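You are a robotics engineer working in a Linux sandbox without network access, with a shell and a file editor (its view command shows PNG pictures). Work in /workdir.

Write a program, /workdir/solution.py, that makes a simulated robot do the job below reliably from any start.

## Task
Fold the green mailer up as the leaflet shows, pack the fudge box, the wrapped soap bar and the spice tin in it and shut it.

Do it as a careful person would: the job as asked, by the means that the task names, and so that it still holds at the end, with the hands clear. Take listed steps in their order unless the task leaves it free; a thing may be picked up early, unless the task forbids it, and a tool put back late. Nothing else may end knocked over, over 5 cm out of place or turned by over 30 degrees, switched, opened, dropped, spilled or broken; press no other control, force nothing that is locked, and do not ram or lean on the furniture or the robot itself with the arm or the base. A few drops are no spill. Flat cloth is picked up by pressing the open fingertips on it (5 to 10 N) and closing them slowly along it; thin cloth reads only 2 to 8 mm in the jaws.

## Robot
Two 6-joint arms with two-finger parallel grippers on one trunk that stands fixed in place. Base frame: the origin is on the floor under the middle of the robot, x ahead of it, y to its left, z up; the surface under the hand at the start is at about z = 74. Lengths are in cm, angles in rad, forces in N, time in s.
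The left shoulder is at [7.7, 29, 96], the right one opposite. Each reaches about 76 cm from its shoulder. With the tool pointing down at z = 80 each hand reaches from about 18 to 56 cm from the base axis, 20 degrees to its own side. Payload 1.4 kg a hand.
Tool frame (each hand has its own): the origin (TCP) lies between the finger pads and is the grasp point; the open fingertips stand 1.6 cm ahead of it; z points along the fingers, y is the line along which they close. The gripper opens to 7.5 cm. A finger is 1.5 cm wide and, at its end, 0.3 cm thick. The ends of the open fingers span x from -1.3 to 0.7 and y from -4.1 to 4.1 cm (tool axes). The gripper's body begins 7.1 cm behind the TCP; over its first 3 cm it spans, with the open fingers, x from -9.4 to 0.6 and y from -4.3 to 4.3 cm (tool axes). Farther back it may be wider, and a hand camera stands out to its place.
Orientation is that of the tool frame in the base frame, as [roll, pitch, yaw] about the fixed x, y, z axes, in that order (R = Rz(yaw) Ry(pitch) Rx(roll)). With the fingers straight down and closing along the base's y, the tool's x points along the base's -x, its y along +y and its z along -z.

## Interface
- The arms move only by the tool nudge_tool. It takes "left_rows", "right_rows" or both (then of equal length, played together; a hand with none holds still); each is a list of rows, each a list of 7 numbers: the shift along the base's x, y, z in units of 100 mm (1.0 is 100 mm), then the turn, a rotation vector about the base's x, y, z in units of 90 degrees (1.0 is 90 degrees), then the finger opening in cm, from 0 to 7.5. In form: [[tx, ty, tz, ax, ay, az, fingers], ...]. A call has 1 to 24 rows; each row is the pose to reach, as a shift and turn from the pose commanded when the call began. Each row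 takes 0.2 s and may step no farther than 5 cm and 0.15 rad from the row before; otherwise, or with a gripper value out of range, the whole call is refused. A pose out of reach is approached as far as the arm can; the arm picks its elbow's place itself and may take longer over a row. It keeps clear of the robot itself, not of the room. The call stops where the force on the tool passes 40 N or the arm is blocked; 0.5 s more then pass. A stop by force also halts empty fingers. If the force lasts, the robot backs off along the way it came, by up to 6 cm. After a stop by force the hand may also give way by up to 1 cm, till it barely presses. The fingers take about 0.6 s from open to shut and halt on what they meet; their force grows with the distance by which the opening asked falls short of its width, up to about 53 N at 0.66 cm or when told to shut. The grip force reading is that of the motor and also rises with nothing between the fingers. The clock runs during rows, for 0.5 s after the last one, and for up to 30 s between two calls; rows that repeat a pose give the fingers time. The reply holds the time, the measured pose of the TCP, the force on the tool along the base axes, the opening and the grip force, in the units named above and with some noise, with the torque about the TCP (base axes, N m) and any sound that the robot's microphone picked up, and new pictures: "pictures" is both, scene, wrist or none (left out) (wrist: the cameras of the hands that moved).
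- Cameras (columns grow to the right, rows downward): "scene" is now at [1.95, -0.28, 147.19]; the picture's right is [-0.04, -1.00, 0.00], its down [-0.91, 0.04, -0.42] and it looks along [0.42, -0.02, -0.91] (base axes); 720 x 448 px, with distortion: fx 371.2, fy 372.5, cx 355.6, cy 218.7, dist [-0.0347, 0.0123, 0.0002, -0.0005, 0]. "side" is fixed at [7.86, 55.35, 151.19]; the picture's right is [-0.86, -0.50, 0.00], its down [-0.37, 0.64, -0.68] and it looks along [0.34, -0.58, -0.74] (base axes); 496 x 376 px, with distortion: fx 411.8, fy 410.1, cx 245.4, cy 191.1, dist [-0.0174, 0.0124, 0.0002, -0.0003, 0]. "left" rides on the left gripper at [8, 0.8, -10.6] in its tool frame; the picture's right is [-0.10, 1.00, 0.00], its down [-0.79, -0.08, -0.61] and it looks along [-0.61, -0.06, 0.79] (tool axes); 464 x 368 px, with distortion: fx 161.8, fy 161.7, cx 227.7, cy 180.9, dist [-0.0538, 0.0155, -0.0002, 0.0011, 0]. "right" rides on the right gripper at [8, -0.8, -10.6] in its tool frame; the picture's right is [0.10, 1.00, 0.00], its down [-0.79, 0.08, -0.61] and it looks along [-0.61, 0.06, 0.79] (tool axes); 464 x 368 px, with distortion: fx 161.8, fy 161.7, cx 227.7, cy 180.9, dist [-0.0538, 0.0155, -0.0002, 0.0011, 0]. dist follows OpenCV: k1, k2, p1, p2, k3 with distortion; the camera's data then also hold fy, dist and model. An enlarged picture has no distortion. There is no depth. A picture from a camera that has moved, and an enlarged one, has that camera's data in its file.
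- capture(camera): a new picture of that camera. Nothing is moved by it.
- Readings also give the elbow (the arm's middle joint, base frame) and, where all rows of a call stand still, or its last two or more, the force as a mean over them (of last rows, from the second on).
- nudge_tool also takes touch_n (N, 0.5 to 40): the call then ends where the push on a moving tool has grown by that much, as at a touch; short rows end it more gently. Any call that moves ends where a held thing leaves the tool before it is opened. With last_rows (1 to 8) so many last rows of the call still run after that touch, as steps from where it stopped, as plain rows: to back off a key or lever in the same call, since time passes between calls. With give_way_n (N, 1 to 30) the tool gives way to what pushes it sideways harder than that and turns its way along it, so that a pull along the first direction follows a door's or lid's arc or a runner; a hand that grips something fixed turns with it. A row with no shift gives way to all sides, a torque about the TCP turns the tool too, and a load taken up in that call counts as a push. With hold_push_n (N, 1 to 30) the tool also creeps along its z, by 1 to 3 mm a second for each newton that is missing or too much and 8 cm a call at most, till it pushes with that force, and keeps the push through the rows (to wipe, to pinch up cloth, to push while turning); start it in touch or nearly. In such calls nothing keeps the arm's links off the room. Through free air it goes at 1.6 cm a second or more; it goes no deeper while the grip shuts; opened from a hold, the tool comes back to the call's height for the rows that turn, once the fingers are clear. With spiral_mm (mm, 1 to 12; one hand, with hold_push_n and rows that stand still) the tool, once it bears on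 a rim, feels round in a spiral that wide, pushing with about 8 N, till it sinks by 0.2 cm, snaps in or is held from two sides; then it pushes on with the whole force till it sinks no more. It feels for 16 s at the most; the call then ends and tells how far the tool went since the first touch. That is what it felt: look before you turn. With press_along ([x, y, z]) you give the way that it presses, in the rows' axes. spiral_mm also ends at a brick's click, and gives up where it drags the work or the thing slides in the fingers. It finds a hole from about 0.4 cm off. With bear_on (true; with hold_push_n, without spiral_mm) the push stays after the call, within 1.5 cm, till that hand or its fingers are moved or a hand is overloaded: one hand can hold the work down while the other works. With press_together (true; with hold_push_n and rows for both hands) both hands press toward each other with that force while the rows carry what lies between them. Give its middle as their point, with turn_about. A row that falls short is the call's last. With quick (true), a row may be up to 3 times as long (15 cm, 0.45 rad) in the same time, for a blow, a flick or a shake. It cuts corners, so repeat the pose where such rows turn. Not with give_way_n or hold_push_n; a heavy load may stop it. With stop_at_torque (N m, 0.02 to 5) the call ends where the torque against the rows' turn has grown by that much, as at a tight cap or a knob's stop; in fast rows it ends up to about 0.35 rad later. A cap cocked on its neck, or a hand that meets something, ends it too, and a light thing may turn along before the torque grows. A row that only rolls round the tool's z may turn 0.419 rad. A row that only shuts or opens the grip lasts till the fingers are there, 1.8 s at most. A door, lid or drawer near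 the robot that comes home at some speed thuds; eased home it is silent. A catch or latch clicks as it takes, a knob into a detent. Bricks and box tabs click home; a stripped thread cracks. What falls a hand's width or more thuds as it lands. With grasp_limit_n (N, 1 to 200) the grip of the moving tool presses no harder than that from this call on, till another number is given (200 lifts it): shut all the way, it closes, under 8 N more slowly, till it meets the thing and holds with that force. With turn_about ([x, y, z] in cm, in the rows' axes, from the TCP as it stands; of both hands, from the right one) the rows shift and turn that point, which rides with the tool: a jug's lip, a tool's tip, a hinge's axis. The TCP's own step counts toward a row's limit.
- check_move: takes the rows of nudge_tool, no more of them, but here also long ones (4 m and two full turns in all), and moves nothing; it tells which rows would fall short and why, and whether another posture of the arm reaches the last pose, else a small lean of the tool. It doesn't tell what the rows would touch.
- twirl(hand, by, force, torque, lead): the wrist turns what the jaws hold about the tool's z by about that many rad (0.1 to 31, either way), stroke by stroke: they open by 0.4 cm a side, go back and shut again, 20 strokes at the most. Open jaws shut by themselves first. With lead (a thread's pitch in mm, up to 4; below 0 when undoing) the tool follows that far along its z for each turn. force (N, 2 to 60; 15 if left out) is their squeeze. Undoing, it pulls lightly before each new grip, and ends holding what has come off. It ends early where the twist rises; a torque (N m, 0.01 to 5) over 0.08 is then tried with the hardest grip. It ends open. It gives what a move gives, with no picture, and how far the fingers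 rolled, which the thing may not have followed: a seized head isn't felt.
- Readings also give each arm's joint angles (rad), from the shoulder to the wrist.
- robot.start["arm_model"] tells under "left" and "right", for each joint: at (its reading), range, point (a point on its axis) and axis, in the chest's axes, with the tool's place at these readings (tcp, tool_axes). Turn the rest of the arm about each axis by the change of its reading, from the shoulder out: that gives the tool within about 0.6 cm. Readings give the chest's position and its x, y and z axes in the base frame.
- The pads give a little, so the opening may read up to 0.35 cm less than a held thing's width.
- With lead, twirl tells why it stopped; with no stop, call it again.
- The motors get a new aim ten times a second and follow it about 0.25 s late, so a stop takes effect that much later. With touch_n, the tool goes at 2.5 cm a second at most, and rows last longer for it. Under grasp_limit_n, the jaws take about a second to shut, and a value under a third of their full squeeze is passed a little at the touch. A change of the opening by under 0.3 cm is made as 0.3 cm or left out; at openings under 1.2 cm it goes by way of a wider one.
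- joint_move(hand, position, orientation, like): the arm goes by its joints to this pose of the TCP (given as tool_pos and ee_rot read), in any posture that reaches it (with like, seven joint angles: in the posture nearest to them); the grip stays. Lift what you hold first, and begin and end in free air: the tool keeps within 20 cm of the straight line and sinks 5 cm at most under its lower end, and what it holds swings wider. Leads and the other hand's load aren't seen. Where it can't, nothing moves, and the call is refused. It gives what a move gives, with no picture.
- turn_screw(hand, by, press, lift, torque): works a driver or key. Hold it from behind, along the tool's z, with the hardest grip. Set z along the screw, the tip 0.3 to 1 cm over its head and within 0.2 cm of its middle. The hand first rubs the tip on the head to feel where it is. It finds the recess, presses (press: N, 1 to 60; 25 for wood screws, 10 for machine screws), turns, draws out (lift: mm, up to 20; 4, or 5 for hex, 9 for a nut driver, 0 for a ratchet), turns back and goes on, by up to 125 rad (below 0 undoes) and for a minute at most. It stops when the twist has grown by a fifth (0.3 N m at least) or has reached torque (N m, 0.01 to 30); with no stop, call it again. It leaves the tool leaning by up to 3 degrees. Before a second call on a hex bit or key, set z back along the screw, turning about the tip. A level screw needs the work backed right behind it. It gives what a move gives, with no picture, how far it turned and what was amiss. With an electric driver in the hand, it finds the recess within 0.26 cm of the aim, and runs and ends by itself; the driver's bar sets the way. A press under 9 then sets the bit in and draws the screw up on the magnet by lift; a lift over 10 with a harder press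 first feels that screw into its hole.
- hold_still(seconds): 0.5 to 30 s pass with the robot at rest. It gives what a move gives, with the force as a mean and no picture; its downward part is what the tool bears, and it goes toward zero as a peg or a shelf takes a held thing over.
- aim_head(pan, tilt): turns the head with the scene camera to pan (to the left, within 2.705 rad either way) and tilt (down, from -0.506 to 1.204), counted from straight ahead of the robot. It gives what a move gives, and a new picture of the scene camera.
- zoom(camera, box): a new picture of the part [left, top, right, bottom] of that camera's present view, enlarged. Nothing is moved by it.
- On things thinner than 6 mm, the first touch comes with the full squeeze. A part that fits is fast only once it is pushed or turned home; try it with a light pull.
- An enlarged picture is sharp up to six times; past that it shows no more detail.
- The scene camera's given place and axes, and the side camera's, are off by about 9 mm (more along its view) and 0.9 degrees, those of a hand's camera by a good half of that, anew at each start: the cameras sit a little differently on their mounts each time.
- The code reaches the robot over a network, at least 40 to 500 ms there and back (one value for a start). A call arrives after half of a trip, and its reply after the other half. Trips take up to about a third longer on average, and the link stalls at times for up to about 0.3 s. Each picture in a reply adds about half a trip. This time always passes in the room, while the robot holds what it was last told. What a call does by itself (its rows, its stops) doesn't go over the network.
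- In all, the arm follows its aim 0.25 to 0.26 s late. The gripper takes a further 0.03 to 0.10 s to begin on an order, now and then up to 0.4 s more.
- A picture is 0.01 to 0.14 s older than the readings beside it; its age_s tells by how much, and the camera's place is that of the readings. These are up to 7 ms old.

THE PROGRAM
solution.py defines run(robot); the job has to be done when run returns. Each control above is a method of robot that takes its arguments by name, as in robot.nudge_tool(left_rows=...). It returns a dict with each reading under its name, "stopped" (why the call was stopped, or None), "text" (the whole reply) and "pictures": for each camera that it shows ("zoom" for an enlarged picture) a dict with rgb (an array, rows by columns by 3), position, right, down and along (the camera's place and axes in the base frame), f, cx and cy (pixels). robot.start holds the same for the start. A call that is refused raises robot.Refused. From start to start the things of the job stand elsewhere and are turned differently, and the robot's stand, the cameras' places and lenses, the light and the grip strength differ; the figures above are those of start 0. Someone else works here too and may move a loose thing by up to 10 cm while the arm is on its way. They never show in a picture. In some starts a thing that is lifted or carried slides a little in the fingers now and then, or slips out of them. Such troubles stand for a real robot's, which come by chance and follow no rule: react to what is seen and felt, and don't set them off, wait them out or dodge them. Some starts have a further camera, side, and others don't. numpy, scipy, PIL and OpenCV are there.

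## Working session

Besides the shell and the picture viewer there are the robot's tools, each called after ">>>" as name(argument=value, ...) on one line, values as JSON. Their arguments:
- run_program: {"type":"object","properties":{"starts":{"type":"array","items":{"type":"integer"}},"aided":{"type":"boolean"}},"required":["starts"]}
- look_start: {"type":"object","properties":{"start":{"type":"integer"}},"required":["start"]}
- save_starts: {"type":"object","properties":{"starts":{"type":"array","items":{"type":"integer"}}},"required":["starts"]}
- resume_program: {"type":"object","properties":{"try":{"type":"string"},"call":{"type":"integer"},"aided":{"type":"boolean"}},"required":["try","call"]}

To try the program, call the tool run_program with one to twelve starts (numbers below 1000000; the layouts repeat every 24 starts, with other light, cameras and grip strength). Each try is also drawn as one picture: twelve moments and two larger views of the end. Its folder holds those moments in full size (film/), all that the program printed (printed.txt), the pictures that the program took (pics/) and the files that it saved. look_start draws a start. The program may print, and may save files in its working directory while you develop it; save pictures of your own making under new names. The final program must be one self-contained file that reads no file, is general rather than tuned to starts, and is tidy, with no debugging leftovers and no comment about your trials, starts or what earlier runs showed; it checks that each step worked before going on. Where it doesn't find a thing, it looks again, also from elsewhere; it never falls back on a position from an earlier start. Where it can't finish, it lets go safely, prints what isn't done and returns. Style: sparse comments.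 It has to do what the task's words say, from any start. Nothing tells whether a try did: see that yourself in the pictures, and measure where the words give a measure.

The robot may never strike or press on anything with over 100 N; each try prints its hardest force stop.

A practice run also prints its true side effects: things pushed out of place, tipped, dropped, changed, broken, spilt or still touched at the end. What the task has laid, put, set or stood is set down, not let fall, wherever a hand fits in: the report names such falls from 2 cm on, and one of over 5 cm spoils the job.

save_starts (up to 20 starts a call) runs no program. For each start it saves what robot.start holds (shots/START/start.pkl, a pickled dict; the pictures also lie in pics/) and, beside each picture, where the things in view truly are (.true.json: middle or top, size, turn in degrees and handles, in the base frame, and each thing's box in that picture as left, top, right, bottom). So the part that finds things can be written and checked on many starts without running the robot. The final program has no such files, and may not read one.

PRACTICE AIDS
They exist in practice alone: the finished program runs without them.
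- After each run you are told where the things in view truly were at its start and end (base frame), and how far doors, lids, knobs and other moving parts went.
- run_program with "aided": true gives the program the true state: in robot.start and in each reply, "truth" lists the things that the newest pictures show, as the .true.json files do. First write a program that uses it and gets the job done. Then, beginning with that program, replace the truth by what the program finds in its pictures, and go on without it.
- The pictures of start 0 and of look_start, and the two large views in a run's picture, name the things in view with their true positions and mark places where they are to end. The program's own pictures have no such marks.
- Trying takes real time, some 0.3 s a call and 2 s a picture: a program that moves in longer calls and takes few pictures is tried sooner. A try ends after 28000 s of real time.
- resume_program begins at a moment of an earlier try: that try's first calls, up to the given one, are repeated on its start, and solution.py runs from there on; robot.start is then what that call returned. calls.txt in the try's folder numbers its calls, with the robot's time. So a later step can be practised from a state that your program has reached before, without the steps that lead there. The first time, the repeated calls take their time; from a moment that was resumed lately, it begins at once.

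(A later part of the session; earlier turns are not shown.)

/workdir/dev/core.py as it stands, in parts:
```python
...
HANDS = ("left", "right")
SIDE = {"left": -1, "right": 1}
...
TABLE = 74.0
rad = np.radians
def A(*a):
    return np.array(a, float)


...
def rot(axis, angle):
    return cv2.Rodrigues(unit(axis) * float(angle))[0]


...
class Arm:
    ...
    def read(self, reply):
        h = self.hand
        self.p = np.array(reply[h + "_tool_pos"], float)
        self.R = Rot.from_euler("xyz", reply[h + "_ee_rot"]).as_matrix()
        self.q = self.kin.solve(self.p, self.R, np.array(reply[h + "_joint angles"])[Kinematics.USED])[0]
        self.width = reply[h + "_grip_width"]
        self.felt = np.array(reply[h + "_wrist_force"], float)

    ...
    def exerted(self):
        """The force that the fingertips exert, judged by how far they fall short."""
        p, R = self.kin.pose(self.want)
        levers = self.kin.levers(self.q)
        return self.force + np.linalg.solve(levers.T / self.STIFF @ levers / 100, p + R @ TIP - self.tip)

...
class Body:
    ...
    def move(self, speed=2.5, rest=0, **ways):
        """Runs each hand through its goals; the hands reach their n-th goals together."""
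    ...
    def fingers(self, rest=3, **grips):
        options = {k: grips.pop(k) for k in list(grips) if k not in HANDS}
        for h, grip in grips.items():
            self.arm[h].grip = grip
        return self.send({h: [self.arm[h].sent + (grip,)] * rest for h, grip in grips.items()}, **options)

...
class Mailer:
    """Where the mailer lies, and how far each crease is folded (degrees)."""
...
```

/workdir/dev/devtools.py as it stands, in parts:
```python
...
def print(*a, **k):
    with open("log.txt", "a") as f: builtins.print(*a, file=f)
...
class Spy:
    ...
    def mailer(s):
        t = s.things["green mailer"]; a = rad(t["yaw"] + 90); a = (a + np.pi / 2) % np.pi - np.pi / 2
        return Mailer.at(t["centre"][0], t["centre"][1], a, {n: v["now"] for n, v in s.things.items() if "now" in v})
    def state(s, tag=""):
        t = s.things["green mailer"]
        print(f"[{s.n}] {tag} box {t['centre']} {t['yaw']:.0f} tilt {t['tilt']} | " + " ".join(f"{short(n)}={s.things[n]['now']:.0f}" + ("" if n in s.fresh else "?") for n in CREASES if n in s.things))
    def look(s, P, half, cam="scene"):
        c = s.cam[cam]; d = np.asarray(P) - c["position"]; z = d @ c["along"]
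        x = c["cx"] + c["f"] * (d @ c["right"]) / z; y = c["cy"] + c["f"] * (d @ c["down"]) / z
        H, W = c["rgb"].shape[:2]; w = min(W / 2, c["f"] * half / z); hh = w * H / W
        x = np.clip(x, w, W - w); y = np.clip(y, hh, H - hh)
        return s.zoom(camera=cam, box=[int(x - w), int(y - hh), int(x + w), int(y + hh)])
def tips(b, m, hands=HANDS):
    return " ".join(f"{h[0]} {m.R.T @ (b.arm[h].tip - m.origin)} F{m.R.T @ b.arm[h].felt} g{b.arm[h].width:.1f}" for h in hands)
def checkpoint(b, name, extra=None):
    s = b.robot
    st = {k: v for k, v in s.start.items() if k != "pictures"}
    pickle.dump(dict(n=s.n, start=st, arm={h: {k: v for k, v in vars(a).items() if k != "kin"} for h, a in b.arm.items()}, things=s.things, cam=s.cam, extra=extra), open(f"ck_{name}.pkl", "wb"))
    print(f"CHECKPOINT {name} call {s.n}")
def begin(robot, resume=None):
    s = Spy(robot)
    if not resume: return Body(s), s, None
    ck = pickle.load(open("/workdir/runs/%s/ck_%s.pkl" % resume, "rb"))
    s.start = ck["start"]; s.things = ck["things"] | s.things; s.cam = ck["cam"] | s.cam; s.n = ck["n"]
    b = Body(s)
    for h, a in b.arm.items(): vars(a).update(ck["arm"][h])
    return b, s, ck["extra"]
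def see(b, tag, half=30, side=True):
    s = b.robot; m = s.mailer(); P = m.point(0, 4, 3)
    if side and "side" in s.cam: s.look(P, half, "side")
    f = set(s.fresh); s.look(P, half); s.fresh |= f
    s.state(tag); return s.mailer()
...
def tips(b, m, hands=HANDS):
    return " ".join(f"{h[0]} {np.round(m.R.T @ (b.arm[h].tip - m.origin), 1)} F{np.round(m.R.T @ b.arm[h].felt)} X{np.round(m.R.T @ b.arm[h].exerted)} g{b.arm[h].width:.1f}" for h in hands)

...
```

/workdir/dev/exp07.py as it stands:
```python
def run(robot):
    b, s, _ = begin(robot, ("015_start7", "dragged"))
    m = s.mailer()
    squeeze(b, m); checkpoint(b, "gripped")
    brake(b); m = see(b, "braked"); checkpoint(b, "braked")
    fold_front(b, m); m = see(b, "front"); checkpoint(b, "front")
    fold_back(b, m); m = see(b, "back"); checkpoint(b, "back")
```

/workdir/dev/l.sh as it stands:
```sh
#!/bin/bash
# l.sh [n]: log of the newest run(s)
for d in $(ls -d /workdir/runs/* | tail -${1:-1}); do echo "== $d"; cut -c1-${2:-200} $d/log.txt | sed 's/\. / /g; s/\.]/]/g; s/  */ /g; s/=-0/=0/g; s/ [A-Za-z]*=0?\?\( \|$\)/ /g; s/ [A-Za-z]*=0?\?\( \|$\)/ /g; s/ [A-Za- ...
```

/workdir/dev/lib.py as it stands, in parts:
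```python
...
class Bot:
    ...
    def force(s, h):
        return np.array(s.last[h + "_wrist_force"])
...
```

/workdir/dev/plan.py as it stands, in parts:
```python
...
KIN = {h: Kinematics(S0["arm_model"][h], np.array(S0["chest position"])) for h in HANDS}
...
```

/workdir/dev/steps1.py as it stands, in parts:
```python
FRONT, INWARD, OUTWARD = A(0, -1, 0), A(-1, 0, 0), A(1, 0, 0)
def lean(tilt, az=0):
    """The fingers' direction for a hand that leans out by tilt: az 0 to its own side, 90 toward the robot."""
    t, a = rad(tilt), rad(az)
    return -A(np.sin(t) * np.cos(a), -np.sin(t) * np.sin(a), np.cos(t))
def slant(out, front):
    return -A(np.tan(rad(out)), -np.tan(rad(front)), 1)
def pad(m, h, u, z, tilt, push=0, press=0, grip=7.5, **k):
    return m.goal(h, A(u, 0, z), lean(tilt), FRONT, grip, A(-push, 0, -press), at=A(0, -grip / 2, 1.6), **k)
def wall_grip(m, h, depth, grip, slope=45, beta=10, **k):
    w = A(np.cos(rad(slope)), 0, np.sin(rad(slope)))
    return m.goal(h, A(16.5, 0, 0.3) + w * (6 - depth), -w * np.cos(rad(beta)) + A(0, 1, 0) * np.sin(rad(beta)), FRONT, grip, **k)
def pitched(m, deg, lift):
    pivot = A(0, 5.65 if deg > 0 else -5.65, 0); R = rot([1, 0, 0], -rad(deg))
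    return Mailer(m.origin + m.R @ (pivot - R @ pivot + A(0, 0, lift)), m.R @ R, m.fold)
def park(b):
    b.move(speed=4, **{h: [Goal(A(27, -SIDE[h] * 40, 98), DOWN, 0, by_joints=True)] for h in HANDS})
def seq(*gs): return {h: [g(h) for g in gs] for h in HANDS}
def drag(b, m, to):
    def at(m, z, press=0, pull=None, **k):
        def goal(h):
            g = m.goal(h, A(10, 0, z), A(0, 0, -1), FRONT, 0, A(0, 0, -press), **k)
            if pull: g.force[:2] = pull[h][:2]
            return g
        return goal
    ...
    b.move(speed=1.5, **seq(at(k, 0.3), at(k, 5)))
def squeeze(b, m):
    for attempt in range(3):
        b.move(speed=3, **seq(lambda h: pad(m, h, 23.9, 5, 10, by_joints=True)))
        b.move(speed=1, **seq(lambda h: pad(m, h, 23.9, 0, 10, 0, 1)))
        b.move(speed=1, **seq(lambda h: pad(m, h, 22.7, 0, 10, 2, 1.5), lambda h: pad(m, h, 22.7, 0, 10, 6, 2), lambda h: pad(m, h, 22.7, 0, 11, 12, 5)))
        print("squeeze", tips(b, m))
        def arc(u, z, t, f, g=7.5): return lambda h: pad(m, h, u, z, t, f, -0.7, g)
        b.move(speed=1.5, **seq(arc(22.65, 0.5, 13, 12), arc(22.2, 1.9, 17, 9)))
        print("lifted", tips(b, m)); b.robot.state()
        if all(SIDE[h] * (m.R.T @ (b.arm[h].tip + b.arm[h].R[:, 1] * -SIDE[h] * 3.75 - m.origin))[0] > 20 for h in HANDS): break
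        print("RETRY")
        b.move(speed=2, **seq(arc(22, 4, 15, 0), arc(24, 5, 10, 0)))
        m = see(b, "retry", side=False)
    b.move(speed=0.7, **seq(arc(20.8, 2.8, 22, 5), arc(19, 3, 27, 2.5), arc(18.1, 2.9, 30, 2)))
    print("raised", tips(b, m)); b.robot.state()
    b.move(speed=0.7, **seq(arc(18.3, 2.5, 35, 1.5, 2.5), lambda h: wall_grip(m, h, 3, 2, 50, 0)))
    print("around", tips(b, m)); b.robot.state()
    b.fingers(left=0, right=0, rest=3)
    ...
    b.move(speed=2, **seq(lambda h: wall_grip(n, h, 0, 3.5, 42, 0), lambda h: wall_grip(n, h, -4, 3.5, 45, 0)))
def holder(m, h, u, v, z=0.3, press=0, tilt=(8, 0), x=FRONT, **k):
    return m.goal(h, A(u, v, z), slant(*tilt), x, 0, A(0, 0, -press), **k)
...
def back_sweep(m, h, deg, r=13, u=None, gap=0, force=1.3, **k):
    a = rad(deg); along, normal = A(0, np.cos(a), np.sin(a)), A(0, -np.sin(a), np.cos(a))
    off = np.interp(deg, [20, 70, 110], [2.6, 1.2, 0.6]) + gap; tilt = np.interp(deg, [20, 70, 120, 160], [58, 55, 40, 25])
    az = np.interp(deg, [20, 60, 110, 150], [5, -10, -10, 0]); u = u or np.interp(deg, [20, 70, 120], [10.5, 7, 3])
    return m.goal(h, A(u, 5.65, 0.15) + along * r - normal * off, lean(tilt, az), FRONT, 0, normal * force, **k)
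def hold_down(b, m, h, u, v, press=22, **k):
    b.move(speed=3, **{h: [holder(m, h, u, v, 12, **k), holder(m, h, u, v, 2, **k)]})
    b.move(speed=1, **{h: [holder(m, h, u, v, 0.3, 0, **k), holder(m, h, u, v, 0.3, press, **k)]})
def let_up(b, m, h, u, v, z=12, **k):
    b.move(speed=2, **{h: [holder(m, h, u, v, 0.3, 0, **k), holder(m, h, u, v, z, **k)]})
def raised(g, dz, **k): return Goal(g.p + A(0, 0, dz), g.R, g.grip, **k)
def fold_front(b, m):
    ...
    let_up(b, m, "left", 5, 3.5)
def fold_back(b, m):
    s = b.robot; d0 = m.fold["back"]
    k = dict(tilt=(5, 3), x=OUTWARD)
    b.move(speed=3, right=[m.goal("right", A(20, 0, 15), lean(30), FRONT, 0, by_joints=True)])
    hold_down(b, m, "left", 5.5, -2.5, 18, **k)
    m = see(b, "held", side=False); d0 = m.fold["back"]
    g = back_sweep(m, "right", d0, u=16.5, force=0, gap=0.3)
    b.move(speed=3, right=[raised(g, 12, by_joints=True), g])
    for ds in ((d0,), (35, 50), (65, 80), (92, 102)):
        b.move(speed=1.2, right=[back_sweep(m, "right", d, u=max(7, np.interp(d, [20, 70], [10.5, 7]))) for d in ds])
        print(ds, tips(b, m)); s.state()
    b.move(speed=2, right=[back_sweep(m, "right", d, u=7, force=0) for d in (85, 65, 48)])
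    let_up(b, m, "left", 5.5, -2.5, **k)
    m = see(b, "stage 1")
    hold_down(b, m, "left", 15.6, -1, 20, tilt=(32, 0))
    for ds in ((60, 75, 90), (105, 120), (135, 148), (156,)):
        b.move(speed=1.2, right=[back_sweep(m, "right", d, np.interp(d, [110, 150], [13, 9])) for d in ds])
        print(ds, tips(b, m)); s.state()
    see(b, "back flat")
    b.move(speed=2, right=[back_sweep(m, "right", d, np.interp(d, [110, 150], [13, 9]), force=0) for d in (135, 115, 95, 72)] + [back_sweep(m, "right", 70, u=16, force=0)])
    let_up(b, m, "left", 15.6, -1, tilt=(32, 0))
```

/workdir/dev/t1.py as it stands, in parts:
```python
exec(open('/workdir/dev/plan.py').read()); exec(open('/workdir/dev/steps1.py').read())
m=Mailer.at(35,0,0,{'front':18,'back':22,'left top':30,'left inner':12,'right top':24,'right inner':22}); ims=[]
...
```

```bash
cd /workdir && dev/l.sh
```

```text
== /workdir/runs/022_start7
squeeze l [-17.7 0.6 0.8] F[-8 1 4] X[ 9 -0 -3] g7.5 r [19.1 -0.4 0.7] F[10 -0 7] X[-12 0 -5] g7.5
lifted l [-18.1 0.4 3.2] F[-7 1 0] X[ 8 -0 1] g7.5 r [18.5 -0.4 3 ] F[ 7 -0 1] X[-9 0 1] g7.5
[19] box [32.3, -1.0, 74.1] -85 tilt 0 | LT=9 LI=9 RO=1 RT=7 RI=7 
raised l [-14 0.1 5.3] F[-1 -0 1] X[-0 0 0] g7.5 r [14 -0.1 5.2] F[-0 0 1] X[1 0 1] g7.5
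[20] box [32.4, 0.0, 74.2] -86 tilt 0 | LBE=0 
around l [-18.5 -0.2 2.4] F[ 0 -0 1] X[-0 0 1] g2.1 r [18.4 -0.2 2.6] F[-1 -2 1] X[ 0 0 -0] g2.1
[21] box [32.4, 0.0, 74.2] -86 tilt 0 | LBE=0 
CHECKPOINT gripped call 22
 IK miss left 3.77 [34.32 19.75 80.67] [-0.04 1.27 1.22 1.5 0.82 -0.03]
 IK miss right 3.8 [ 34.32 -19.75 80.67] [-0.04 1.27 1.22 1.5 0.82 -0.03]
 >>[23] the right forearm leant on something, up to 7 N
l [-19.2 1.6 2.3] F[ 0 -11 1] X[ 3 7 -4] g0.0 r [19.2 1.9 2.7] F[-1 -7 -0] X[-3 6 -5] g0.0
[24] tail box [32.4, 0.0, 74.2] -86 tilt 0 | LBE=0 
 >>[25] the right forearm leant on something, up to 8 N
l [-19.1 -2.2 2.5] F[ 0 0 -2] X[ 0 0 -1] g0.0 r [19.1 -2 2.4] F[-0 0 -1] X[-0 0 -1] g0.0
[27] nose box [32.4, 0.0, 74.2] -86 tilt 0 | LBE=0 
[32] braked box [32.4, 0.0, 74.2] -86 tilt 0 | LBE=0 
CHECKPOINT braked call 32
[35] held box [32.4, 0.0, 74.1] -86 tilt 0 | LBE=0 
 >>[36] right hand out of reach, approached as far as the arm can: row 18 (row 18: the arm would meet the robot's body; short by 1.4 cm and 0.017 rad)
[38] ABORT box [32.4, 0.0, 74.1] -86 tilt 0 | LBE=0 
Traceback (most recent call last):
  File "solution.py", line 541, in run
    fold_front(b, m); m = see(b, "front"); checkpoint(b, "front")
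    ~~~~~~~~~~^^^^^^
  File "solution.py", line 508, in fold_front
    b.move(speed=3, right=[raised(g, 9, by_joints=True), g])
    ~~~~~~^^^^^^^^^^^^^^^^^^^^^^^^^^^^^^^^^^^^^^^^^^^^^^^^^^
  File "solution.py", line 195, in move
    return self.send({h: r + r[-1:] * rest for h, r in rows.items()}, **options)
```

View /workdir/runs/022_start7/film.png

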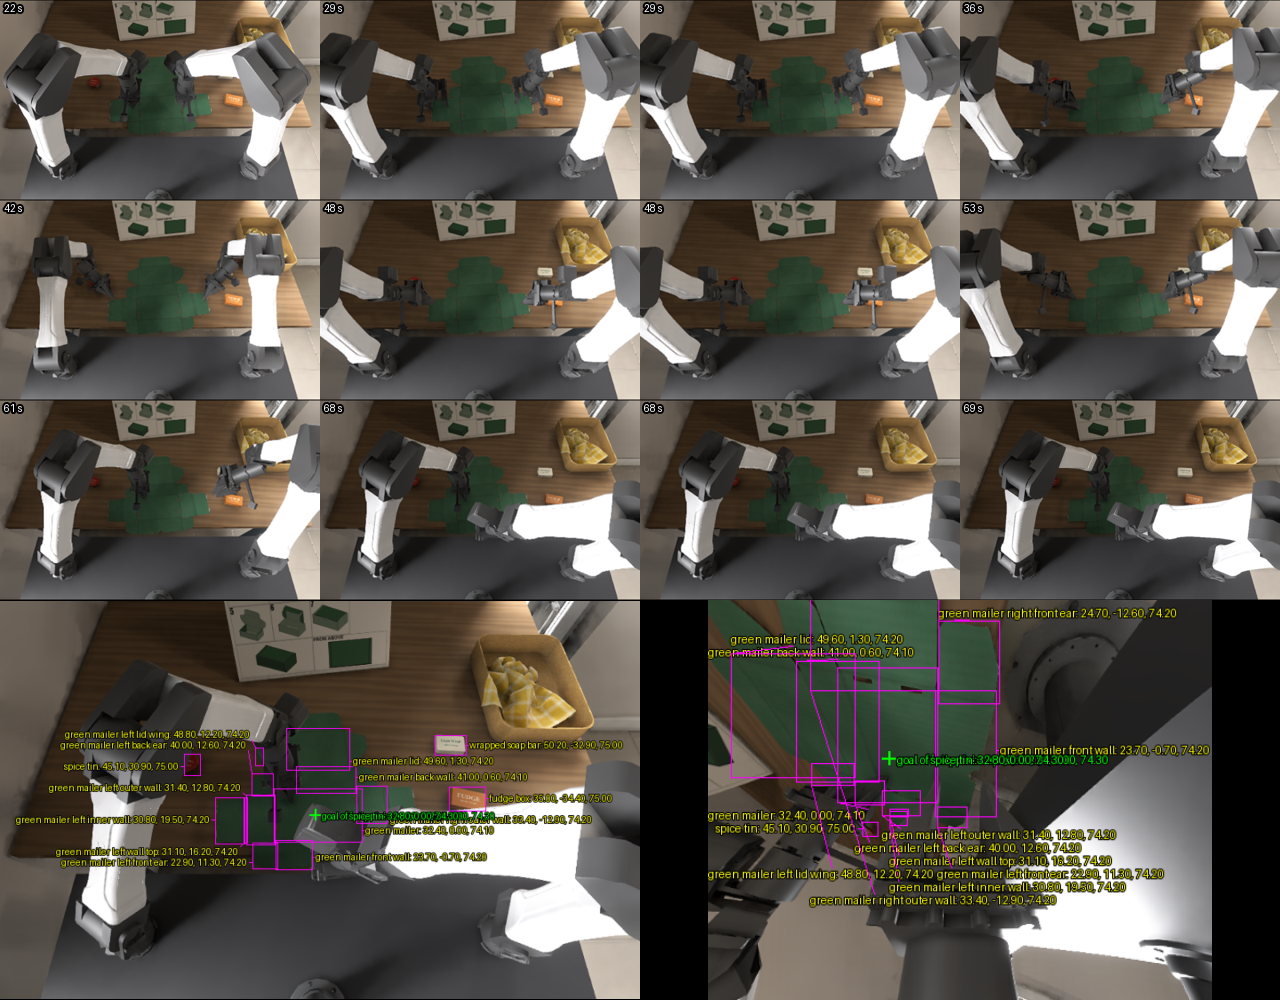

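```bash
cd /workdir && cat runs/022_start7/calls.txt | cut -c1-150; ls runs/022_start7/pics; cat runs/022_start7/printed.txt | head -20; python3 - <<'E'
exec(open('/workdir/dev/plan.py').read())
for h in HANDS: print(KIN[h].range, KIN[h].point, KIN[h].axis, KIN[h].at)
E
```

```text
1 3.8 s nudge_tool
2 4.1 s zoom
3 4.5 s zoom
4 9.9 s nudge_tool
5 12.1 s nudge_tool
6 13.3 s nudge_tool
7 14.6 s nudge_tool
8 15.7 s nudge_tool
9 17.0 s nudge_tool
10 18.2 s nudge_tool
11 19.2 s nudge_tool
12 20.2 s nudge_tool
13 22.2 s nudge_tool
14 22.5 s zoom
15 22.9 s zoom
16 25.3 s nudge_tool
17 27.1 s nudge_tool
18 29.2 s nudge_tool
19 30.8 s nudge_tool
20 33.4 s nudge_tool
21 35.8 s nudge_tool
22 37.4 s nudge_tool
23 41.9 s nudge_tool
24 42.2 s zoom
25 48.0 s nudge_tool
26 49.8 s nudge_tool
27 50.1 s zoom
28 53.3 s nudge_tool
29 54.7 s nudge_tool
30 56.5 s nudge_tool
31 56.8 s zoom
32 57.2 s zoom
33 60.8 s nudge_tool
34 63.2 s nudge_tool
35 63.5 s zoom
36 68.2 s nudge_tool
37 68.5 s zoom
38 68.9 s zoom
020_zoom.json
020_zoom.png
032_zoom.json
032_zoom.png
036_zoom.json
036_zoom.png
041_zoom.json
041_zoom.png
042_zoom.json
042_zoom.png
046_zoom.json
046_zoom.png
049_zoom.json
049_zoom.png
050_zoom.json
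050_zoom.png
Traceback (most recent call last):
  File "solution.py", line 541, in run
    fold_front(b, m); m = see(b, "front"); checkpoint(b, "front")
    ~~~~~~~~~~^^^^^^
  File "solution.py", line 508, in fold_front
    b.move(speed=3, right=[raised(g, 9, by_joints=True), g])
    ~~~~~~^^^^^^^^^^^^^^^^^^^^^^^^^^^^^^^^^^^^^^^^^^^^^^^^^^
  File "solution.py", line 195, in move
    return self.send({h: r + r[-1:] * rest for h, r in rows.items()}, **options)
           ~~~~~~~~~^^^^^^^^^^^^^^^^^^^^^^^^^^^^^^^^^^^^^^^^^^^^^^^^^^^^^^^^^^^^
  File "solution.py", line 415, in _strict
    see(b, "ABORT"); raise RuntimeError("stopped")
                     ^^^^^^^^^^^^^^^^^^^^^^^^^^^^^
RuntimeError: stopped
[[-2.58  3.02]
 [-1.54  2.06]
 [ 0.03  3.05]
 [-1.54  1.54]
 [ 0.03  3.11]
 [-2.06  2.06]] [[  6.    30.02  91.91]
 [  7.73  29.02  96.  ]
 [ 13.41  25.74 121.57]
 [ 35.16  13.19 119.23]
 [ 38.6   11.21 111.83]
 [ 35.16  13.14 108.3 ]] [[ 0.    0.   -1.  ]
 [ 0.5   0.87  0.  ]
 [ 0.5   0.87  0.  ]
 [ 0.5   0.87  0.  ]
 [ 0.87 -0.5   0.  ]
 [ 0.01  0.01  1.  ]] [0.52 0.25 1.65 1.24 1.56 0.52]
[[-2.58  3.02]
 [-1.54  2.06]
 [ 0.03  3.05]
 [-1.54  1.54]
 [ 0.03  3.11]
 [-2.06  2.06]] [[  6.   -29.98  91.91]
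 [  7.72 -28.96  96.  ]
 [ 13.51 -25.51 121.52]
 [ 35.11 -12.68 123.79]
 [ 38.52 -10.66 116.39]
 [ 35.1  -12.63 112.86]] [[ 0.    0.    1.  ]
 [-0.51  0.86  0.  ]
 [-0.51  0.86  0.  ]
 [-0.51  0.86  0.  ]
 [-0.86 -0.51 -0.  ]
 [-0.01  0.01 -1.  ]] [0.54 0.26 1.46 1.42 1.56 0.52]
```

```bash
cd /workdir && python3 - <<'E'
s=open('dev/steps1.py').read()
a=s.index('def squeeze'); b=s.index('def holder')
s=s[:a]+'''def edge_lift(m, h, deg, push):
    a = rad(deg); along, normal = A(np.cos(a), 0, np.sin(a)), A(-np.sin(a), 0, np.cos(a))
    return m.goal(h, A(16.25, 0, 0) + along * 6.4, lean(10), FRONT, 7.5, normal * min(1.2, deg / 10) * (push > 0) - along * push, at=A(0, -3.75, 1.6))
def squeeze(b, m):
    b.move(speed=3, **seq(lambda h: pad(m, h, 23.9, 5, 10, by_joints=True)))
    b.move(speed=1, **seq(lambda h: pad(m, h, 23.9, 0, 10, 0, 1)))
    b.move(speed=1, **seq(lambda h: pad(m, h, 22.7, 0, 10, 2, 1.5), lambda h: pad(m, h, 22.7, 0, 10, 6, 2), lambda h: pad(m, h, 22.7, 0, 10, 12, 5)))
    print("squeeze", tips(b, m))
    b.move(speed=1.5, **seq(*[lambda h, d=d, f=f: edge_lift(m, h, d, f) for d, f in ((4, 12), (15, 12), (28, 10), (40, 9))]))
    print("lifted", tips(b, m)); b.robot.state()
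    b.move(speed=1.5, **seq(lambda h: edge_lift(m, h, 40, 0), lambda h: pad(m, h, 23.9, 4, 20), lambda h: pad(m, h, 23.9, 0.5, 35)))
    print("released", tips(b, m)); b.robot.state()
def take_walls(b, m):
    def arc(u, z, t, f, g=7.5): return lambda h: pad(m, h, u, z, t, f, 0, g)
    b.move(speed=1, **seq(arc(21.5, 0.5, 35, 2), arc(19.5, 0.6, 32, 3), arc(18, 1, 28, 2.5, 5), arc(17.3, 1.6, 25, 1.5, 3)))
    print("raised", tips(b, m)); b.robot.state()
    b.move(speed=0.7, **seq(lambda h: wall_grip(m, h, 4.5, 1.5, 65, 10)))
    b.fingers(left=0, right=0, rest=3)
def brake(b, x=30):
    def hold(k, press=0):
        def g(h):
            g = wall_grip(k, h, 4.5, 0, 65, 10); g.force = A(0, 0, -press); return g
        return g
    m = Mailer.at(x, 0, 0)
    b.move(speed=1.5, **seq(hold(pitched(m, 0, 1)), hold(pitched(m, 15, 0), 1), hold(pitched(m, 33, 0), 3), hold(pitched(m, 50, 0), 5)))
    print(tips(b, pitched(m, 50, 0))); see(b, "tail", side=False)
    n = Mailer.at(36, 0, 0)
    b.move(speed=1.5, **seq(hold(pitched(m, 25, 0)), hold(pitched(m, 0, 1)), hold(pitched(n, -18, 0), 1), hold(pitched(n, -32, 0), 3), hold(pitched(n, -45, 0), 5)))
    print(tips(b, pitched(n, -45, 0))); see(b, "nose", side=False)
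    b.move(speed=1.5, **seq(hold(pitched(n, -20, 0)), hold(pitched(m, 0, 0))))
    b.fingers(left=2.5, right=2.5, rest=2)
    b.move(speed=2, **seq(lambda h: wall_grip(m, h, 3, 4, 50, 10), lambda h: wall_grip(m, h, -4, 4, 50, 10)))
'''+s[b:]
a=s.index('def fold_back')
s=s[:a]+'''def aside(b, m, h):
    b.move(speed=3, **{h: [m.goal(h, A(20, 0, 14), lean(30), FRONT, 0, by_joints=True)]})
def raise_back(b, m):
    s = b.robot
    k = dict(tilt=(5, 3), x=OUTWARD)
    hold_down(b, m, "left", 5.5, -2.5, 18, **k)
    m = see(b, "held", side=False); d0 = m.fold["back"]
    g = back_sweep(m, "right", d0, u=16.5, force=0, gap=0.3)
    b.move(speed=3, right=[raised(g, 12, by_joints=True), g])
    for ds in ((d0,), (35, 50), (65, 80), (92, 102)):
        b.move(speed=1.2, right=[back_sweep(m, "right", d, u=max(7, np.interp(d, [20, 70], [10.5, 7]))) for d in ds])
        print(ds, tips(b, m)); s.state()
    b.move(speed=2, right=[back_sweep(m, "right", d, u=7, force=0) for d in (85, 65, 48)] + [back_sweep(m, "right", 48, u=17, force=0)])
    b.move(speed=3, right=[raised(back_sweep(m, "right", 48, u=19, force=0), 5)])
    aside(b, m, "right")
    let_up(b, m, "left", 5.5, -2.5, **k)
def fold_back(b, m):
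    s = b.robot
    aside(b, m, "right")
    hold_down(b, m, "left", 15.6, -1, 20, tilt=(32, 0))
    m = see(b, "held", side=False); d0 = m.fold["back"]
    b.move(speed=3, right=[raised(back_sweep(m, "right", d0, u=19, force=0), 5), back_sweep(m, "right", d0, u=17, force=0)])
    for ds in ((d0, 75, 90), (105, 120), (135, 148), (156,)):
        b.move(speed=1.2, right=[back_sweep(m, "right", d, np.interp(d, [110, 150], [13, 9])) for d in ds])
        print(ds, tips(b, m)); s.state()
    see(b, "back flat")
    b.move(speed=2, right=[back_sweep(m, "right", d, np.interp(d, [110, 150], [13, 9]), force=0) for d in (135, 115, 95, 72)] + [back_sweep(m, "right", 70, u=16, force=0)])
    let_up(b, m, "left", 15.6, -1, tilt=(32, 0))
def shove(b, m, to):
    hold_down(b, m, "left", 0, 0, 6)
    for s in (0.35, 0.7, 1, 1):
        g = holder(Mailer(m.origin + (to - m.origin) * s, m.R), "left", 0, 0, press=6); g.force[:2] = b.arm["left"].exerted[:2]
        b.move(speed=1.5, left=[g])
    let_up(b, Mailer(to, m.R), "left", 0, 0)
'''
open('dev/steps1.py','w').write(s)
open('dev/exp07.py','w').write('''
def run(robot):
    b, s, _ = begin(robot, ("015_start7", "dragged"))
    m = s.mailer()
    squeeze(b, m); m = see(b, "squeezed", side=False); take_walls(b, m); checkpoint(b, "gripped")
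    assert s.things["left inner"]["now"] + s.things["left top"]["now"] > 30
    brake(b); m = see(b, "braked"); checkpoint(b, "braked")
    raise_back(b, m); m = see(b, "stage1"); checkpoint(b, "stage1")
    shove(b, m, A(35, 0, TABLE)); m = see(b, "shoved"); checkpoint(b, "shoved")
    fold_front(b, m); m = see(b, "front"); checkpoint(b, "front")
    fold_back(b, m); m = see(b, "back"); checkpoint(b, "back")
''')
E
cat dev/core.py dev/devtools.py dev/steps1.py dev/exp07.py > solution.py
```

```text
(no output)
```

>>> resume_program(try="015_start7", call=15, aided=true)

```text
start 7: the program crashed; ended at 40 s after 9 calls; force stops 0; side effects: none; picture: runs/023_start7/film.png
truly, at the start (base frame, cm): green mailer middle [36.7, -3.3, 74.1], turned -53.0 degrees; fudge box middle [35.0, -34.4, 75.0], turned -104.0 degrees; green mailer inside top [37.0, -3.1, 74.3], turned -53.0 degrees; wrapped soap bar middle [49.4, -33.0, 75.0], turned -94.0 degrees; spice tin middle [44.8, 30.7, 75.0], turned -104.0 degrees; green mailer right front ear middle [37.0, -18.1, 74.1], turned to -0.0 degrees (shut 90.0, open 0.0); green mailer front wall middle [29.7, -8.5, 74.1], turned to 0.0 degrees (shut 90.0, open 0.0); green mailer right outer wall middle [44.4, -13.7, 74.1], turned to -0.0 degrees (shut 90.0, open 0.0); green mailer right wall top middle [46.4, -16.4, 74.1], turned to 0.0 degrees (shut 90.0, open 0.0); green mailer left outer wall middle [28.9, 7.0, 74.1], turned to -0.0 degrees (shut 90.0, open 0.0); green mailer left wall top middle [26.9, 9.7, 74.1], turned to 0.0 degrees (shut 90.0, open 0.0); green mailer right inner wall middle [48.4, -19.1, 74.1], turned to 0.0 degrees (shut 90.0, open 0.0); green mailer left front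 ear middle [22.6, 1.2, 74.1], turned to -0.0 degrees (shut 90.0, open 0.0); green mailer left inner wall middle [24.9, 12.4, 74.1], turned to 0.0 degrees (shut 90.0, open 0.0); green mailer left back ear middle [36.3, 11.4, 74.1], turned to 0.0 degrees (shut 90.0, open 0.0); green mailer back wall middle [43.6, 1.9, 74.1], turned to -0.0 degrees (shut 90.0, open 0.0)
truly, at the end (base frame, cm): green mailer middle [32.5, 1.3, 74.2], turned -87.0 degrees; fudge box middle [35.0, -34.4, 75.0], turned -104.0 degrees; green mailer inside top [32.9, 1.3, 74.3], turned -87.0 degrees; wrapped soap bar middle [49.4, -33.0, 75.0], turned -94.0 degrees; spice tin middle [44.8, 30.7, 75.0], turned -104.0 degrees; green mailer right inner wall middle [33.6, -18.3, 74.2], turned to 0.1 degrees (shut 90.0, open 0.0); green mailer left wall top middle [31.5, 17.5, 74.2], turned to -0.3 degrees (shut 90.0, open 0.0); green mailer right wall top middle [33.4, -15.0, 74.2], turned to -0.1 degrees (shut 90.0, open 0.0); green mailer left inner wall middle [31.3, 20.9, 74.2], turned to -0.2 degrees (shut 90.0, open 0.0); green mailer left outer wall middle [31.7, 14.2, 74.2], turned to 0.3 degrees (shut 90.0, open 0.0); green mailer right outer wall middle [33.2, -11.6, 74.2], turned to -0.0 degrees (shut 90.0, open 0.0); green mailer left front ear middle [23.2, 12.7, 74.2], turned to 0.1 degrees (shut 90.0, open 0.0); green mailer left back ear middle [40.3, 13.8, 74.2], turned to 0.1 degrees (shut 90.0, open 0.0); green mailer right front ear middle [24.6, -11.2, 74.2], turned to 0.1 degrees (shut 90.0, open 0.0); green mailer right back ear middle [41.7, -10.2, 74.2], turned to 0.5 degrees (shut 90.0, open 0.0); green mailer front wall middle [23.8, 0.8, 74.2], turned to 0.1 degrees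 (shut 90.0, open 0.0)
truly, parts that move: green mailer right front ear turns from 90 (shut) to 0 (open) degrees: -0 at the start, -0 to 0.1 on the way, 0.1 at the end; green mailer front wall turns from 90 (shut) to 0 (open) degrees: 0 at the start, 0 to 0.1 on the way, 0.1 at the end; green mailer right outer wall turns from 90 (shut) to 0 (open) degrees: -0 at the start, -0 to 0.1 on the way, -0 at the end; green mailer right wall top turns from 90 (shut) to 0 (open) degrees: 0 at the start, -0.1 to 0 on the way, -0.1 at the end; green mailer left outer wall turns from 90 (shut) to 0 (open) degrees: -0 at the start, -0 to 0.4 on the way, 0.3 at the end; green mailer left wall top turns from 90 (shut) to 0 (open) degrees: 0 at the start, -0.3 to 0.1 on the way, -0.3 at the end; green mailer right inner wall turns from 90 (shut) to 0 (open) degrees: 0 at the start, 0 to 0.1 on the way, 0.1 at the end; green mailer left front ear turns from 90 (shut) to 0 (open) degrees: -0 at the start, -0 to 0.1 on the way, 0.1 at the end
Traceback (most recent call last):
  File "solution.py", line 553, in run
    assert s.things["left inner"]["now"] + s.things["left top"]["now"] > 30
           ^^^^^^^^^^^^^^^^^^^^^^^^^^^^^^^^^^^^^^^^^^^^^^^^^^^^^^^^^^^^^^^^
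AssertionError
```

```bash
cd /workdir && sed -i 's/; grep -A12 Traceback $d\/printed.txt/; tail -3 $d\/printed.txt/' dev/l.sh; dev/l.sh
```

```text
== /workdir/runs/023_start7
squeeze l [-17.7 0.6 0.8] F[-10 -2 3] X[ 9 -0 -3] g7.5 r [19 -0.4 0.7] F[13 -3 7] X[-12 0 -5] g7.5
lifted l [-14.5 0.8 5.1] F[-0 -0 -1] X[-0 -0 0] g7.5 r [14.5 0.2 4.7] F[-1 -0 -0] X[1 0 1] g7.5
[19] box [32.3, -0.1, 74.2] -85 tilt 0 | LBE=0 
released l [-21.1 -0.3 2.5] F[-1 -0 1] X[1 0 0] g7.5 r [21.1 0 2.5] F[-1 -1 0] X[-1 0 0] g7.5
[20] box [32.3, -0.1, 74.2] -85 tilt 0 | LBE=0 
[21] squeezed box [32.3, -0.1, 74.2] -85 tilt 0 | LBE=0 
raised l [-15.3 0.1 2.6] F[-0 0 -1] X[-0 0 -0] g3.0 r [15.4 -0.5 2.3] F[-0 -0 -1] X[1 1 1] g3.0
[22] box [32.5, 1.3, 74.2] -87 tilt 0 | LBE=0 
CHECKPOINT gripped call 24
    assert s.things["left inner"]["now"] + s.things["left top"]["now"] > 30
           ^^^^^^^^^^^^^^^^^^^^^^^^^^^^^^^^^^^^^^^^^^^^^^^^^^^^^^^^^^^^^^^^
AssertionError
```

```bash
cd /workdir && cat > dev/exp09.py <<'E'

def trial(b, m, tilt, beta, yaw, push=12, down=4):
    s = b.robot
    def at(u, z, push=0, press=0, **k):
        def g(h):
            Y = rot([0, 0, 1], rad(yaw))
            return m.goal(h, A(u, 0, z), Y @ slant(tilt, beta), Y @ FRONT, 7.5, A(-push, 0, -press), at=A(0, -3.75, 1.6), **k)
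        return g
    def tip(h): return m.R.T @ (b.arm[h].p + b.arm[h].R @ A(0, -3.75 * SIDE[h], 1.6) - m.origin)
    b.move(speed=3, **seq(at(24.3, 3, by_joints=True)))
    b.move(speed=1, rest=1, **seq(at(24.3, 0), at(24.3, 0, 0, 6)))
    z0 = {h: tip(h)[2] for h in HANDS}
    b.move(speed=1, **{h: [at(24.3, z0[h], 0, 1)(h), at(22.7, z0[h], 2, 1.5)(h), at(22.7, z0[h], 6, 2)(h), at(22.7, z0[h], push, down)(h)] for h in HANDS})
    p1 = {h: tip(h) for h in HANDS}
    b.move(speed=1.5, **{h: [at(abs(p1[h][0]) , z0[h] + 0.85, push, -0.7)(h)] for h in HANDS})
    p2 = {h: tip(h) for h in HANDS}
    ang = {h: sum(s.things.get(f"{h} {n}", {"now": np.nan})["now"] if f"{h} {n}" in s.fresh else np.nan for n in ("outer", "top", "inner")) for h in HANDS}
    print(f"t{tilt} b{beta} y{yaw} p{push} d{down}:", " | ".join(f"z0 {z0[h]:.2f} dz {p1[h][2] - z0[h]:.2f} up {p2[h][2] - z0[h]:.2f} in {abs(p1[h][0]) - abs(p2[h][0]):.1f} ang {ang[h]:.0f}" for h in HANDS))
    b.move(speed=2, **seq(at(23, 1.2), at(24.3, 3)))
def run(robot):
    b, s, _ = begin(robot)
    park(b); m = see(b, "start", side=False)
    drag(b, m, Mailer.at(32, m.origin[1], 0)); 
    for v in [(10, 0, 0), (5, 0, 0), (15, 0, 0), (22, 0, 0), (12, 10, 10), (12, 10, -10), (12, -10, 10), (12, -10, -10), (12, 0, 0, 8), (12, 0, 0, 18, 7), (30, 0, 0)]:
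        s.look(s.mailer().origin, 30); m = s.mailer()
        trial(b, m, *v)
E
cat dev/core.py dev/devtools.py dev/steps1.py dev/exp09.py > solution.py
```

```text
(no output)
```

>>> run_program(starts=[7,31,55], aided=true)

```text
start 7: the program ran to its end; ended at 131 s after 77 calls; force stops 0; side effects: none; picture: runs/024_start7/film.png
truly, at the start (base frame, cm): green mailer middle [36.7, -3.3, 74.1], turned -53.0 degrees; fudge box middle [35.0, -34.4, 75.0], turned -104.0 degrees; green mailer inside top [37.0, -3.1, 74.3], turned -53.0 degrees; wrapped soap bar middle [49.4, -33.0, 75.0], turned -94.0 degrees; spice tin middle [44.8, 30.7, 75.0], turned -104.0 degrees; green mailer right front ear middle [37.0, -18.1, 74.1], turned to -0.0 degrees (shut 90.0, open 0.0); green mailer front wall middle [29.7, -8.5, 74.1], turned to 0.0 degrees (shut 90.0, open 0.0); green mailer right outer wall middle [44.4, -13.7, 74.1], turned to -0.0 degrees (shut 90.0, open 0.0); green mailer right wall top middle [46.4, -16.4, 74.1], turned to 0.0 degrees (shut 90.0, open 0.0); green mailer left outer wall middle [28.9, 7.0, 74.1], turned to -0.0 degrees (shut 90.0, open 0.0); green mailer left wall top middle [26.9, 9.7, 74.1], turned to 0.0 degrees (shut 90.0, open 0.0); green mailer right inner wall middle [48.4, -19.1, 74.1], turned to 0.0 degrees (shut 90.0, open 0.0); green mailer left front ear middle [22.6, 1.2, 74.1], turned to -0.0 degrees (shut 90.0, open 0.0); green mailer left inner wall middle [24.9, 12.4, 74.1], turned to 0.0 degrees (shut 90.0, open 0.0); green mailer left back ear middle [36.3, 11.4, 74.1], turned to 0.0 degrees (shut 90.0, open 0.0); green mailer back wall middle [43.6, 1.9, 74.1], turned to -0.0 degrees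 (shut 90.0, open 0.0)
truly, at the end (base frame, cm): green mailer middle [33.8, -5.4, 74.2], turned -81.0 degrees; fudge box middle [35.0, -34.5, 75.0], turned -104.0 degrees; green mailer inside top [34.2, -5.3, 74.3], turned -81.0 degrees; wrapped soap bar middle [49.4, -33.0, 75.0], turned -94.0 degrees; spice tin middle [44.8, 30.7, 75.0], turned -104.0 degrees; green mailer right inner wall middle [36.8, -24.8, 74.3], turned to 1.0 degrees (shut 90.0, open 0.0); green mailer left inner wall middle [30.9, 14.0, 74.3], turned to 1.1 degrees (shut 90.0, open 0.0); green mailer left wall top middle [31.4, 10.7, 74.2], turned to 1.0 degrees (shut 90.0, open 0.0); green mailer right wall top middle [36.3, -21.5, 74.2], turned to 0.9 degrees (shut 90.0, open 0.0); green mailer left outer wall middle [31.9, 7.4, 74.2], turned to -0.1 degrees (shut 90.0, open 0.0); green mailer right outer wall middle [35.8, -18.1, 74.2], turned to 0.1 degrees (shut 90.0, open 0.0); green mailer left front ear middle [23.6, 5.2, 74.2], turned to 0.1 degrees (shut 90.0, open 0.0); green mailer right front ear middle [27.2, -18.5, 74.2], turned to 0.0 degrees (shut 90.0, open 0.0); green mailer left back ear middle [40.5, 7.8, 74.2], turned to 0.2 degrees (shut 90.0, open 0.0); green mailer right back ear middle [44.1, -16.0, 74.2], turned to 0.2 degrees (shut 90.0, open 0.0); green mailer left lid wing middle [49.3, 8.0, 74.2], turned to 0.1 degrees (shut 90.0, open 0.0)
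truly, parts that move: green mailer right front ear turns from 90 (shut) to 0 (open) degrees: -0 at the start, -0 to 0.1 on the way, 0 at the end; green mailer front wall turns from 90 (shut) to 0 (open) degrees: 0 at the start, 0 to 0.1 on the way, 0.1 at the end; green mailer right outer wall turns from 90 (shut) to 0 (open) degrees: -0 at the start, -0 to 2.9 on the way, 0.1 at the end; green mailer right wall top turns from 90 (shut) to 0 (open) degrees: 0 at the start, 0 to 9 on the way, 0.9 at the end; green mailer left outer wall turns from 90 (shut) to 0 (open) degrees: -0 at the start, -0.1 to 2.8 on the way, -0.1 at the end; green mailer left wall top turns from 90 (shut) to 0 (open) degrees: 0 at the start, 0 to 5.3 on the way, 1 at the end; green mailer right inner wall turns from 90 (shut) to 0 (open) degrees: 0 at the start, 0 to 9.5 on the way, 1 at the end; green mailer left front ear turns from 90 (shut) to 0 (open) degrees: -0 at the start, -0 to 0.1 on the way, 0.1 at the end

start 31: the program ran to its end; ended at 114 s after 77 calls; force stops 0; side effects: none; picture: runs/024_start31/film.png
truly, at the start (base frame, cm): green mailer middle [36.7, -3.3, 74.1], turned -53.0 degrees; fudge box middle [35.1, -34.4, 75.0], turned -104.0 degrees; green mailer inside top [37.0, -3.1, 74.3], turned -53.0 degrees; wrapped soap bar middle [49.4, -33.0, 75.0], turned -94.0 degrees; spice tin middle [44.8, 30.7, 75.0], turned -104.0 degrees; green mailer left outer wall middle [28.9, 7.0, 74.1], turned to -0.0 degrees (shut 90.0, open 0.0); green mailer left back ear middle [36.3, 11.4, 74.1], turned to 0.0 degrees (shut 90.0, open 0.0); green mailer left wall top middle [26.9, 9.7, 74.1], turned to 0.0 degrees (shut 90.0, open 0.0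); green mailer left inner wall middle [24.9, 12.4, 74.1], turned to 0.0 degrees (shut 90.0, open 0.0); green mailer left front ear middle [22.6, 1.2, 74.1], turned to -0.0 degrees (shut 90.0, open 0.0); green mailer left lid wing middle [44.0, 15.8, 74.1], turned to 0.0 degrees (shut 90.0, open 0.0); green mailer back wall middle [43.6, 1.9, 74.1], turned to -0.0 degrees (shut 90.0, open 0.0); green mailer front wall middle [29.7, -8.5, 74.1], turned to 0.0 degrees (shut 90.0, open 0.0); green mailer lid middle [50.5, 7.0, 74.1], turned to -0.0 degrees (shut 90.0, open 0.0); green mailer tuck flap middle [57.0, 11.9, 74.1], turned to -0.0 degrees (shut 90.0, open 0.0); green mailer right back ear middle [50.7, -7.8, 74.1], turned to 0.0 degrees (shut 90.0, open 0.0)
truly, at the end (base frame, cm): green mailer middle [38.1, -27.0, 74.2], turned -86.0 degrees; fudge box middle [39.7, -53.4, 75.0], turned -81.0 degrees; green mailer inside top [38.5, -27.0, 74.3], turned -86.0 degrees; wrapped soap bar middle [51.4, -41.4, 75.0], turned -119.0 degrees; spice tin middle [44.8, 30.7, 75.0], turned -104.0 degrees; green mailer right inner wall middle [39.5, -46.6, 74.2], turned to 0.5 degrees (shut 90.0, open 0.0); green mailer right wall top middle [39.2, -43.3, 74.2], turned to 0.4 degrees (shut 90.0, open 0.0); green mailer left inner wall middle [36.7, -7.5, 74.3], turned to 1.1 degrees (shut 90.0, open 0.0); green mailer right outer wall middle [39.0, -39.9, 74.2], turned to 0.1 degrees (shut 90.0, open 0.0); green mailer left wall top middle [37.0, -10.8, 74.2], turned to 1.2 degrees (shut 90.0, open 0.0); green mailer right front ear middle [30.4, -39.6, 74.2], turned to 0.6 degrees (shut 90.0, open 0.0); green mailer right back ear middle [47.5, -38.4, 74.2], turned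 to 0.3 degrees (shut 90.0, open 0.0); green mailer left outer wall middle [37.2, -14.2, 74.2], turned to 0.3 degrees (shut 90.0, open 0.0); green mailer left front ear middle [28.7, -15.7, 74.2], turned to 0.0 degrees (shut 90.0, open 0.0); green mailer left back ear middle [45.8, -14.5, 74.2], turned to 0.1 degrees (shut 90.0, open 0.0); green mailer right lid wing middle [56.1, -36.7, 74.2], turned to 0.3 degrees (shut 90.0, open 0.0)
truly, parts that move: green mailer left outer wall turns from 90 (shut) to 0 (open) degrees: -0 at the start, -0.1 to 2.9 on the way, 0.3 at the end; green mailer left back ear turns from 90 (shut) to 0 (open) degrees: 0 at the start, 0 to 0.2 on the way, 0.1 at the end; green mailer left wall top turns from 90 (shut) to 0 (open) degrees: 0 at the start, 0 to 5.2 on the way, 1.2 at the end; green mailer left inner wall turns from 90 (shut) to 0 (open) degrees: 0 at the start, 0 to 5.5 on the way, 1.1 at the end; green mailer left front ear turns from 90 (shut) to 0 (open) degrees: -0 at the start, -0.1 to -0 on the way, 0 at the end; green mailer left lid wing turns from 90 (shut) to 0 (open) degrees: 0 at the start, 0 to 0 on the way, 0 at the end; green mailer back wall turns from 90 (shut) to 0 (open) degrees: -0 at the start, -0.1 to -0 on the way, -0 at the end; green mailer front wall turns from 90 (shut) to 0 (open) degrees: 0 at the start, 0 to 0.1 on the way, 0.1 at the end

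start 55: the program ran to its end; ended at 114 s after 77 calls; force stops 0; side effects: none; picture: runs/024_start55/film.png
truly, at the start (base frame, cm): green mailer middle [36.7, -3.3, 74.1], turned -53.0 degrees; fudge box middle [35.0, -34.4, 75.0], turned -104.0 degrees; green mailer inside top [37.0, -3.1, 74.3], turned -53.0 degrees; wrapped soap bar middle [49.4, -33.0, 75.0], turned -94.0 degrees; spice tin middle [44.8, 30.7, 75.0], turned -104.0 degrees; green mailer left outer wall middle [28.9, 7.0, 74.1], turned to -0.0 degrees (shut 90.0, open 0.0); green mailer left back ear middle [36.3, 11.4, 74.1], turned to 0.0 degrees (shut 90.0, open 0.0); green mailer left wall top middle [26.9, 9.7, 74.1], turned to 0.0 degrees (shut 90.0, open 0.0); green mailer left inner wall middle [24.9, 12.4, 74.1], turned to 0.0 degrees (shut 90.0, open 0.0); green mailer left front ear middle [22.6, 1.2, 74.1], turned to -0.0 degrees (shut 90.0, open 0.0); green mailer back wall middle [43.6, 1.9, 74.1], turned to -0.0 degrees (shut 90.0, open 0.0); green mailer left lid wing middle [44.0, 15.8, 74.1], turned to 0.0 degrees (shut 90.0, open 0.0); green mailer front wall middle [29.7, -8.5, 74.1], turned to 0.0 degrees (shut 90.0, open 0.0); green mailer lid middle [50.5, 7.0, 74.1], turned to -0.0 degrees (shut 90.0, open 0.0); green mailer right back ear middle [50.7, -7.8, 74.1], turned to 0.0 degrees (shut 90.0, open 0.0); green mailer tuck flap middle [57.0, 11.9, 74.1], turned to -0.0 degrees (shut 90.0, open 0.0)
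truly, at the end (base frame, cm): green mailer middle [37.4, -27.8, 74.2], turned -89.0 degrees; fudge box middle [37.6, -54.3, 75.0], turned -83.0 degrees; green mailer inside top [37.8, -27.7, 74.3], turned -89.0 degrees; wrapped soap bar middle [49.9, -42.9, 75.0], turned -127.0 degrees; spice tin middle [44.8, 30.7, 75.0], turned -104.0 degrees; green mailer right inner wall middle [37.6, -47.4, 74.3], turned to 0.5 degrees (shut 90.0, open 0.0); green mailer right wall top middle [37.5, -44.0, 74.2], turned to 0.4 degrees (shut 90.0, open 0.0); green mailer right outer wall middle [37.5, -40.7, 74.2], turned to 0.3 degrees (shut 90.0, open 0.0); green mailer left inner wall middle [37.2, -8.1, 74.3], turned to 1.1 degrees (shut 90.0, open 0.0); green mailer right back ear middle [46.1, -39.7, 74.2], turned to 0.4 degrees (shut 90.0, open 0.0); green mailer left wall top middle [37.2, -11.5, 74.2], turned to 1.0 degrees (shut 90.0, open 0.0); green mailer right front ear middle [28.9, -39.8, 74.2], turned to 0.4 degrees (shut 90.0, open 0.0); green mailer left outer wall middle [37.3, -14.9, 74.2], turned to -0.0 degrees (shut 90.0, open 0.0); green mailer left front ear middle [28.7, -15.8, 74.2], turned to 0.0 degrees (shut 90.0, open 0.0); green mailer left back ear middle [45.8, -15.7, 74.2], turned to 0.0 degrees (shut 90.0, open 0.0); green mailer right lid wing middle [54.8, -38.5, 74.2], turned to 0.3 degrees (shut 90.0, open 0.0)
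truly, parts that move: green mailer left outer wall turns from 90 (shut) to 0 (open) degrees: -0 at the start, -0 to 2.8 on the way, -0 at the end; green mailer left back ear turns from 90 (shut) to 0 (open) degrees: 0 at the start, 0 to 0 on the way, 0 at the end; green mailer left wall top turns from 90 (shut) to 0 (open) degrees: 0 at the start, 0 to 5.2 on the way, 1 at the end; green mailer left inner wall turns from 90 (shut) to 0 (open) degrees: 0 at the start, 0 to 5.4 on the way, 1.1 at the end; green mailer left front ear turns from 90 (shut) to 0 (open) degrees: -0 at the start, -0 to -0 on the way, 0 at the end; green mailer back wall turns from 90 (shut) to 0 (open) degrees: -0 at the start, -0 to -0 on the way, -0 at the end; green mailer left lid wing turns from 90 (shut) to 0 (open) degrees: 0 at the start, 0 to 0.1 on the way, 0.1 at the end; green mailer front wall turns from 90 (shut) to 0 (open) degrees: 0 at the start, 0 to 0.1 on the way, 0.1 at the end
```

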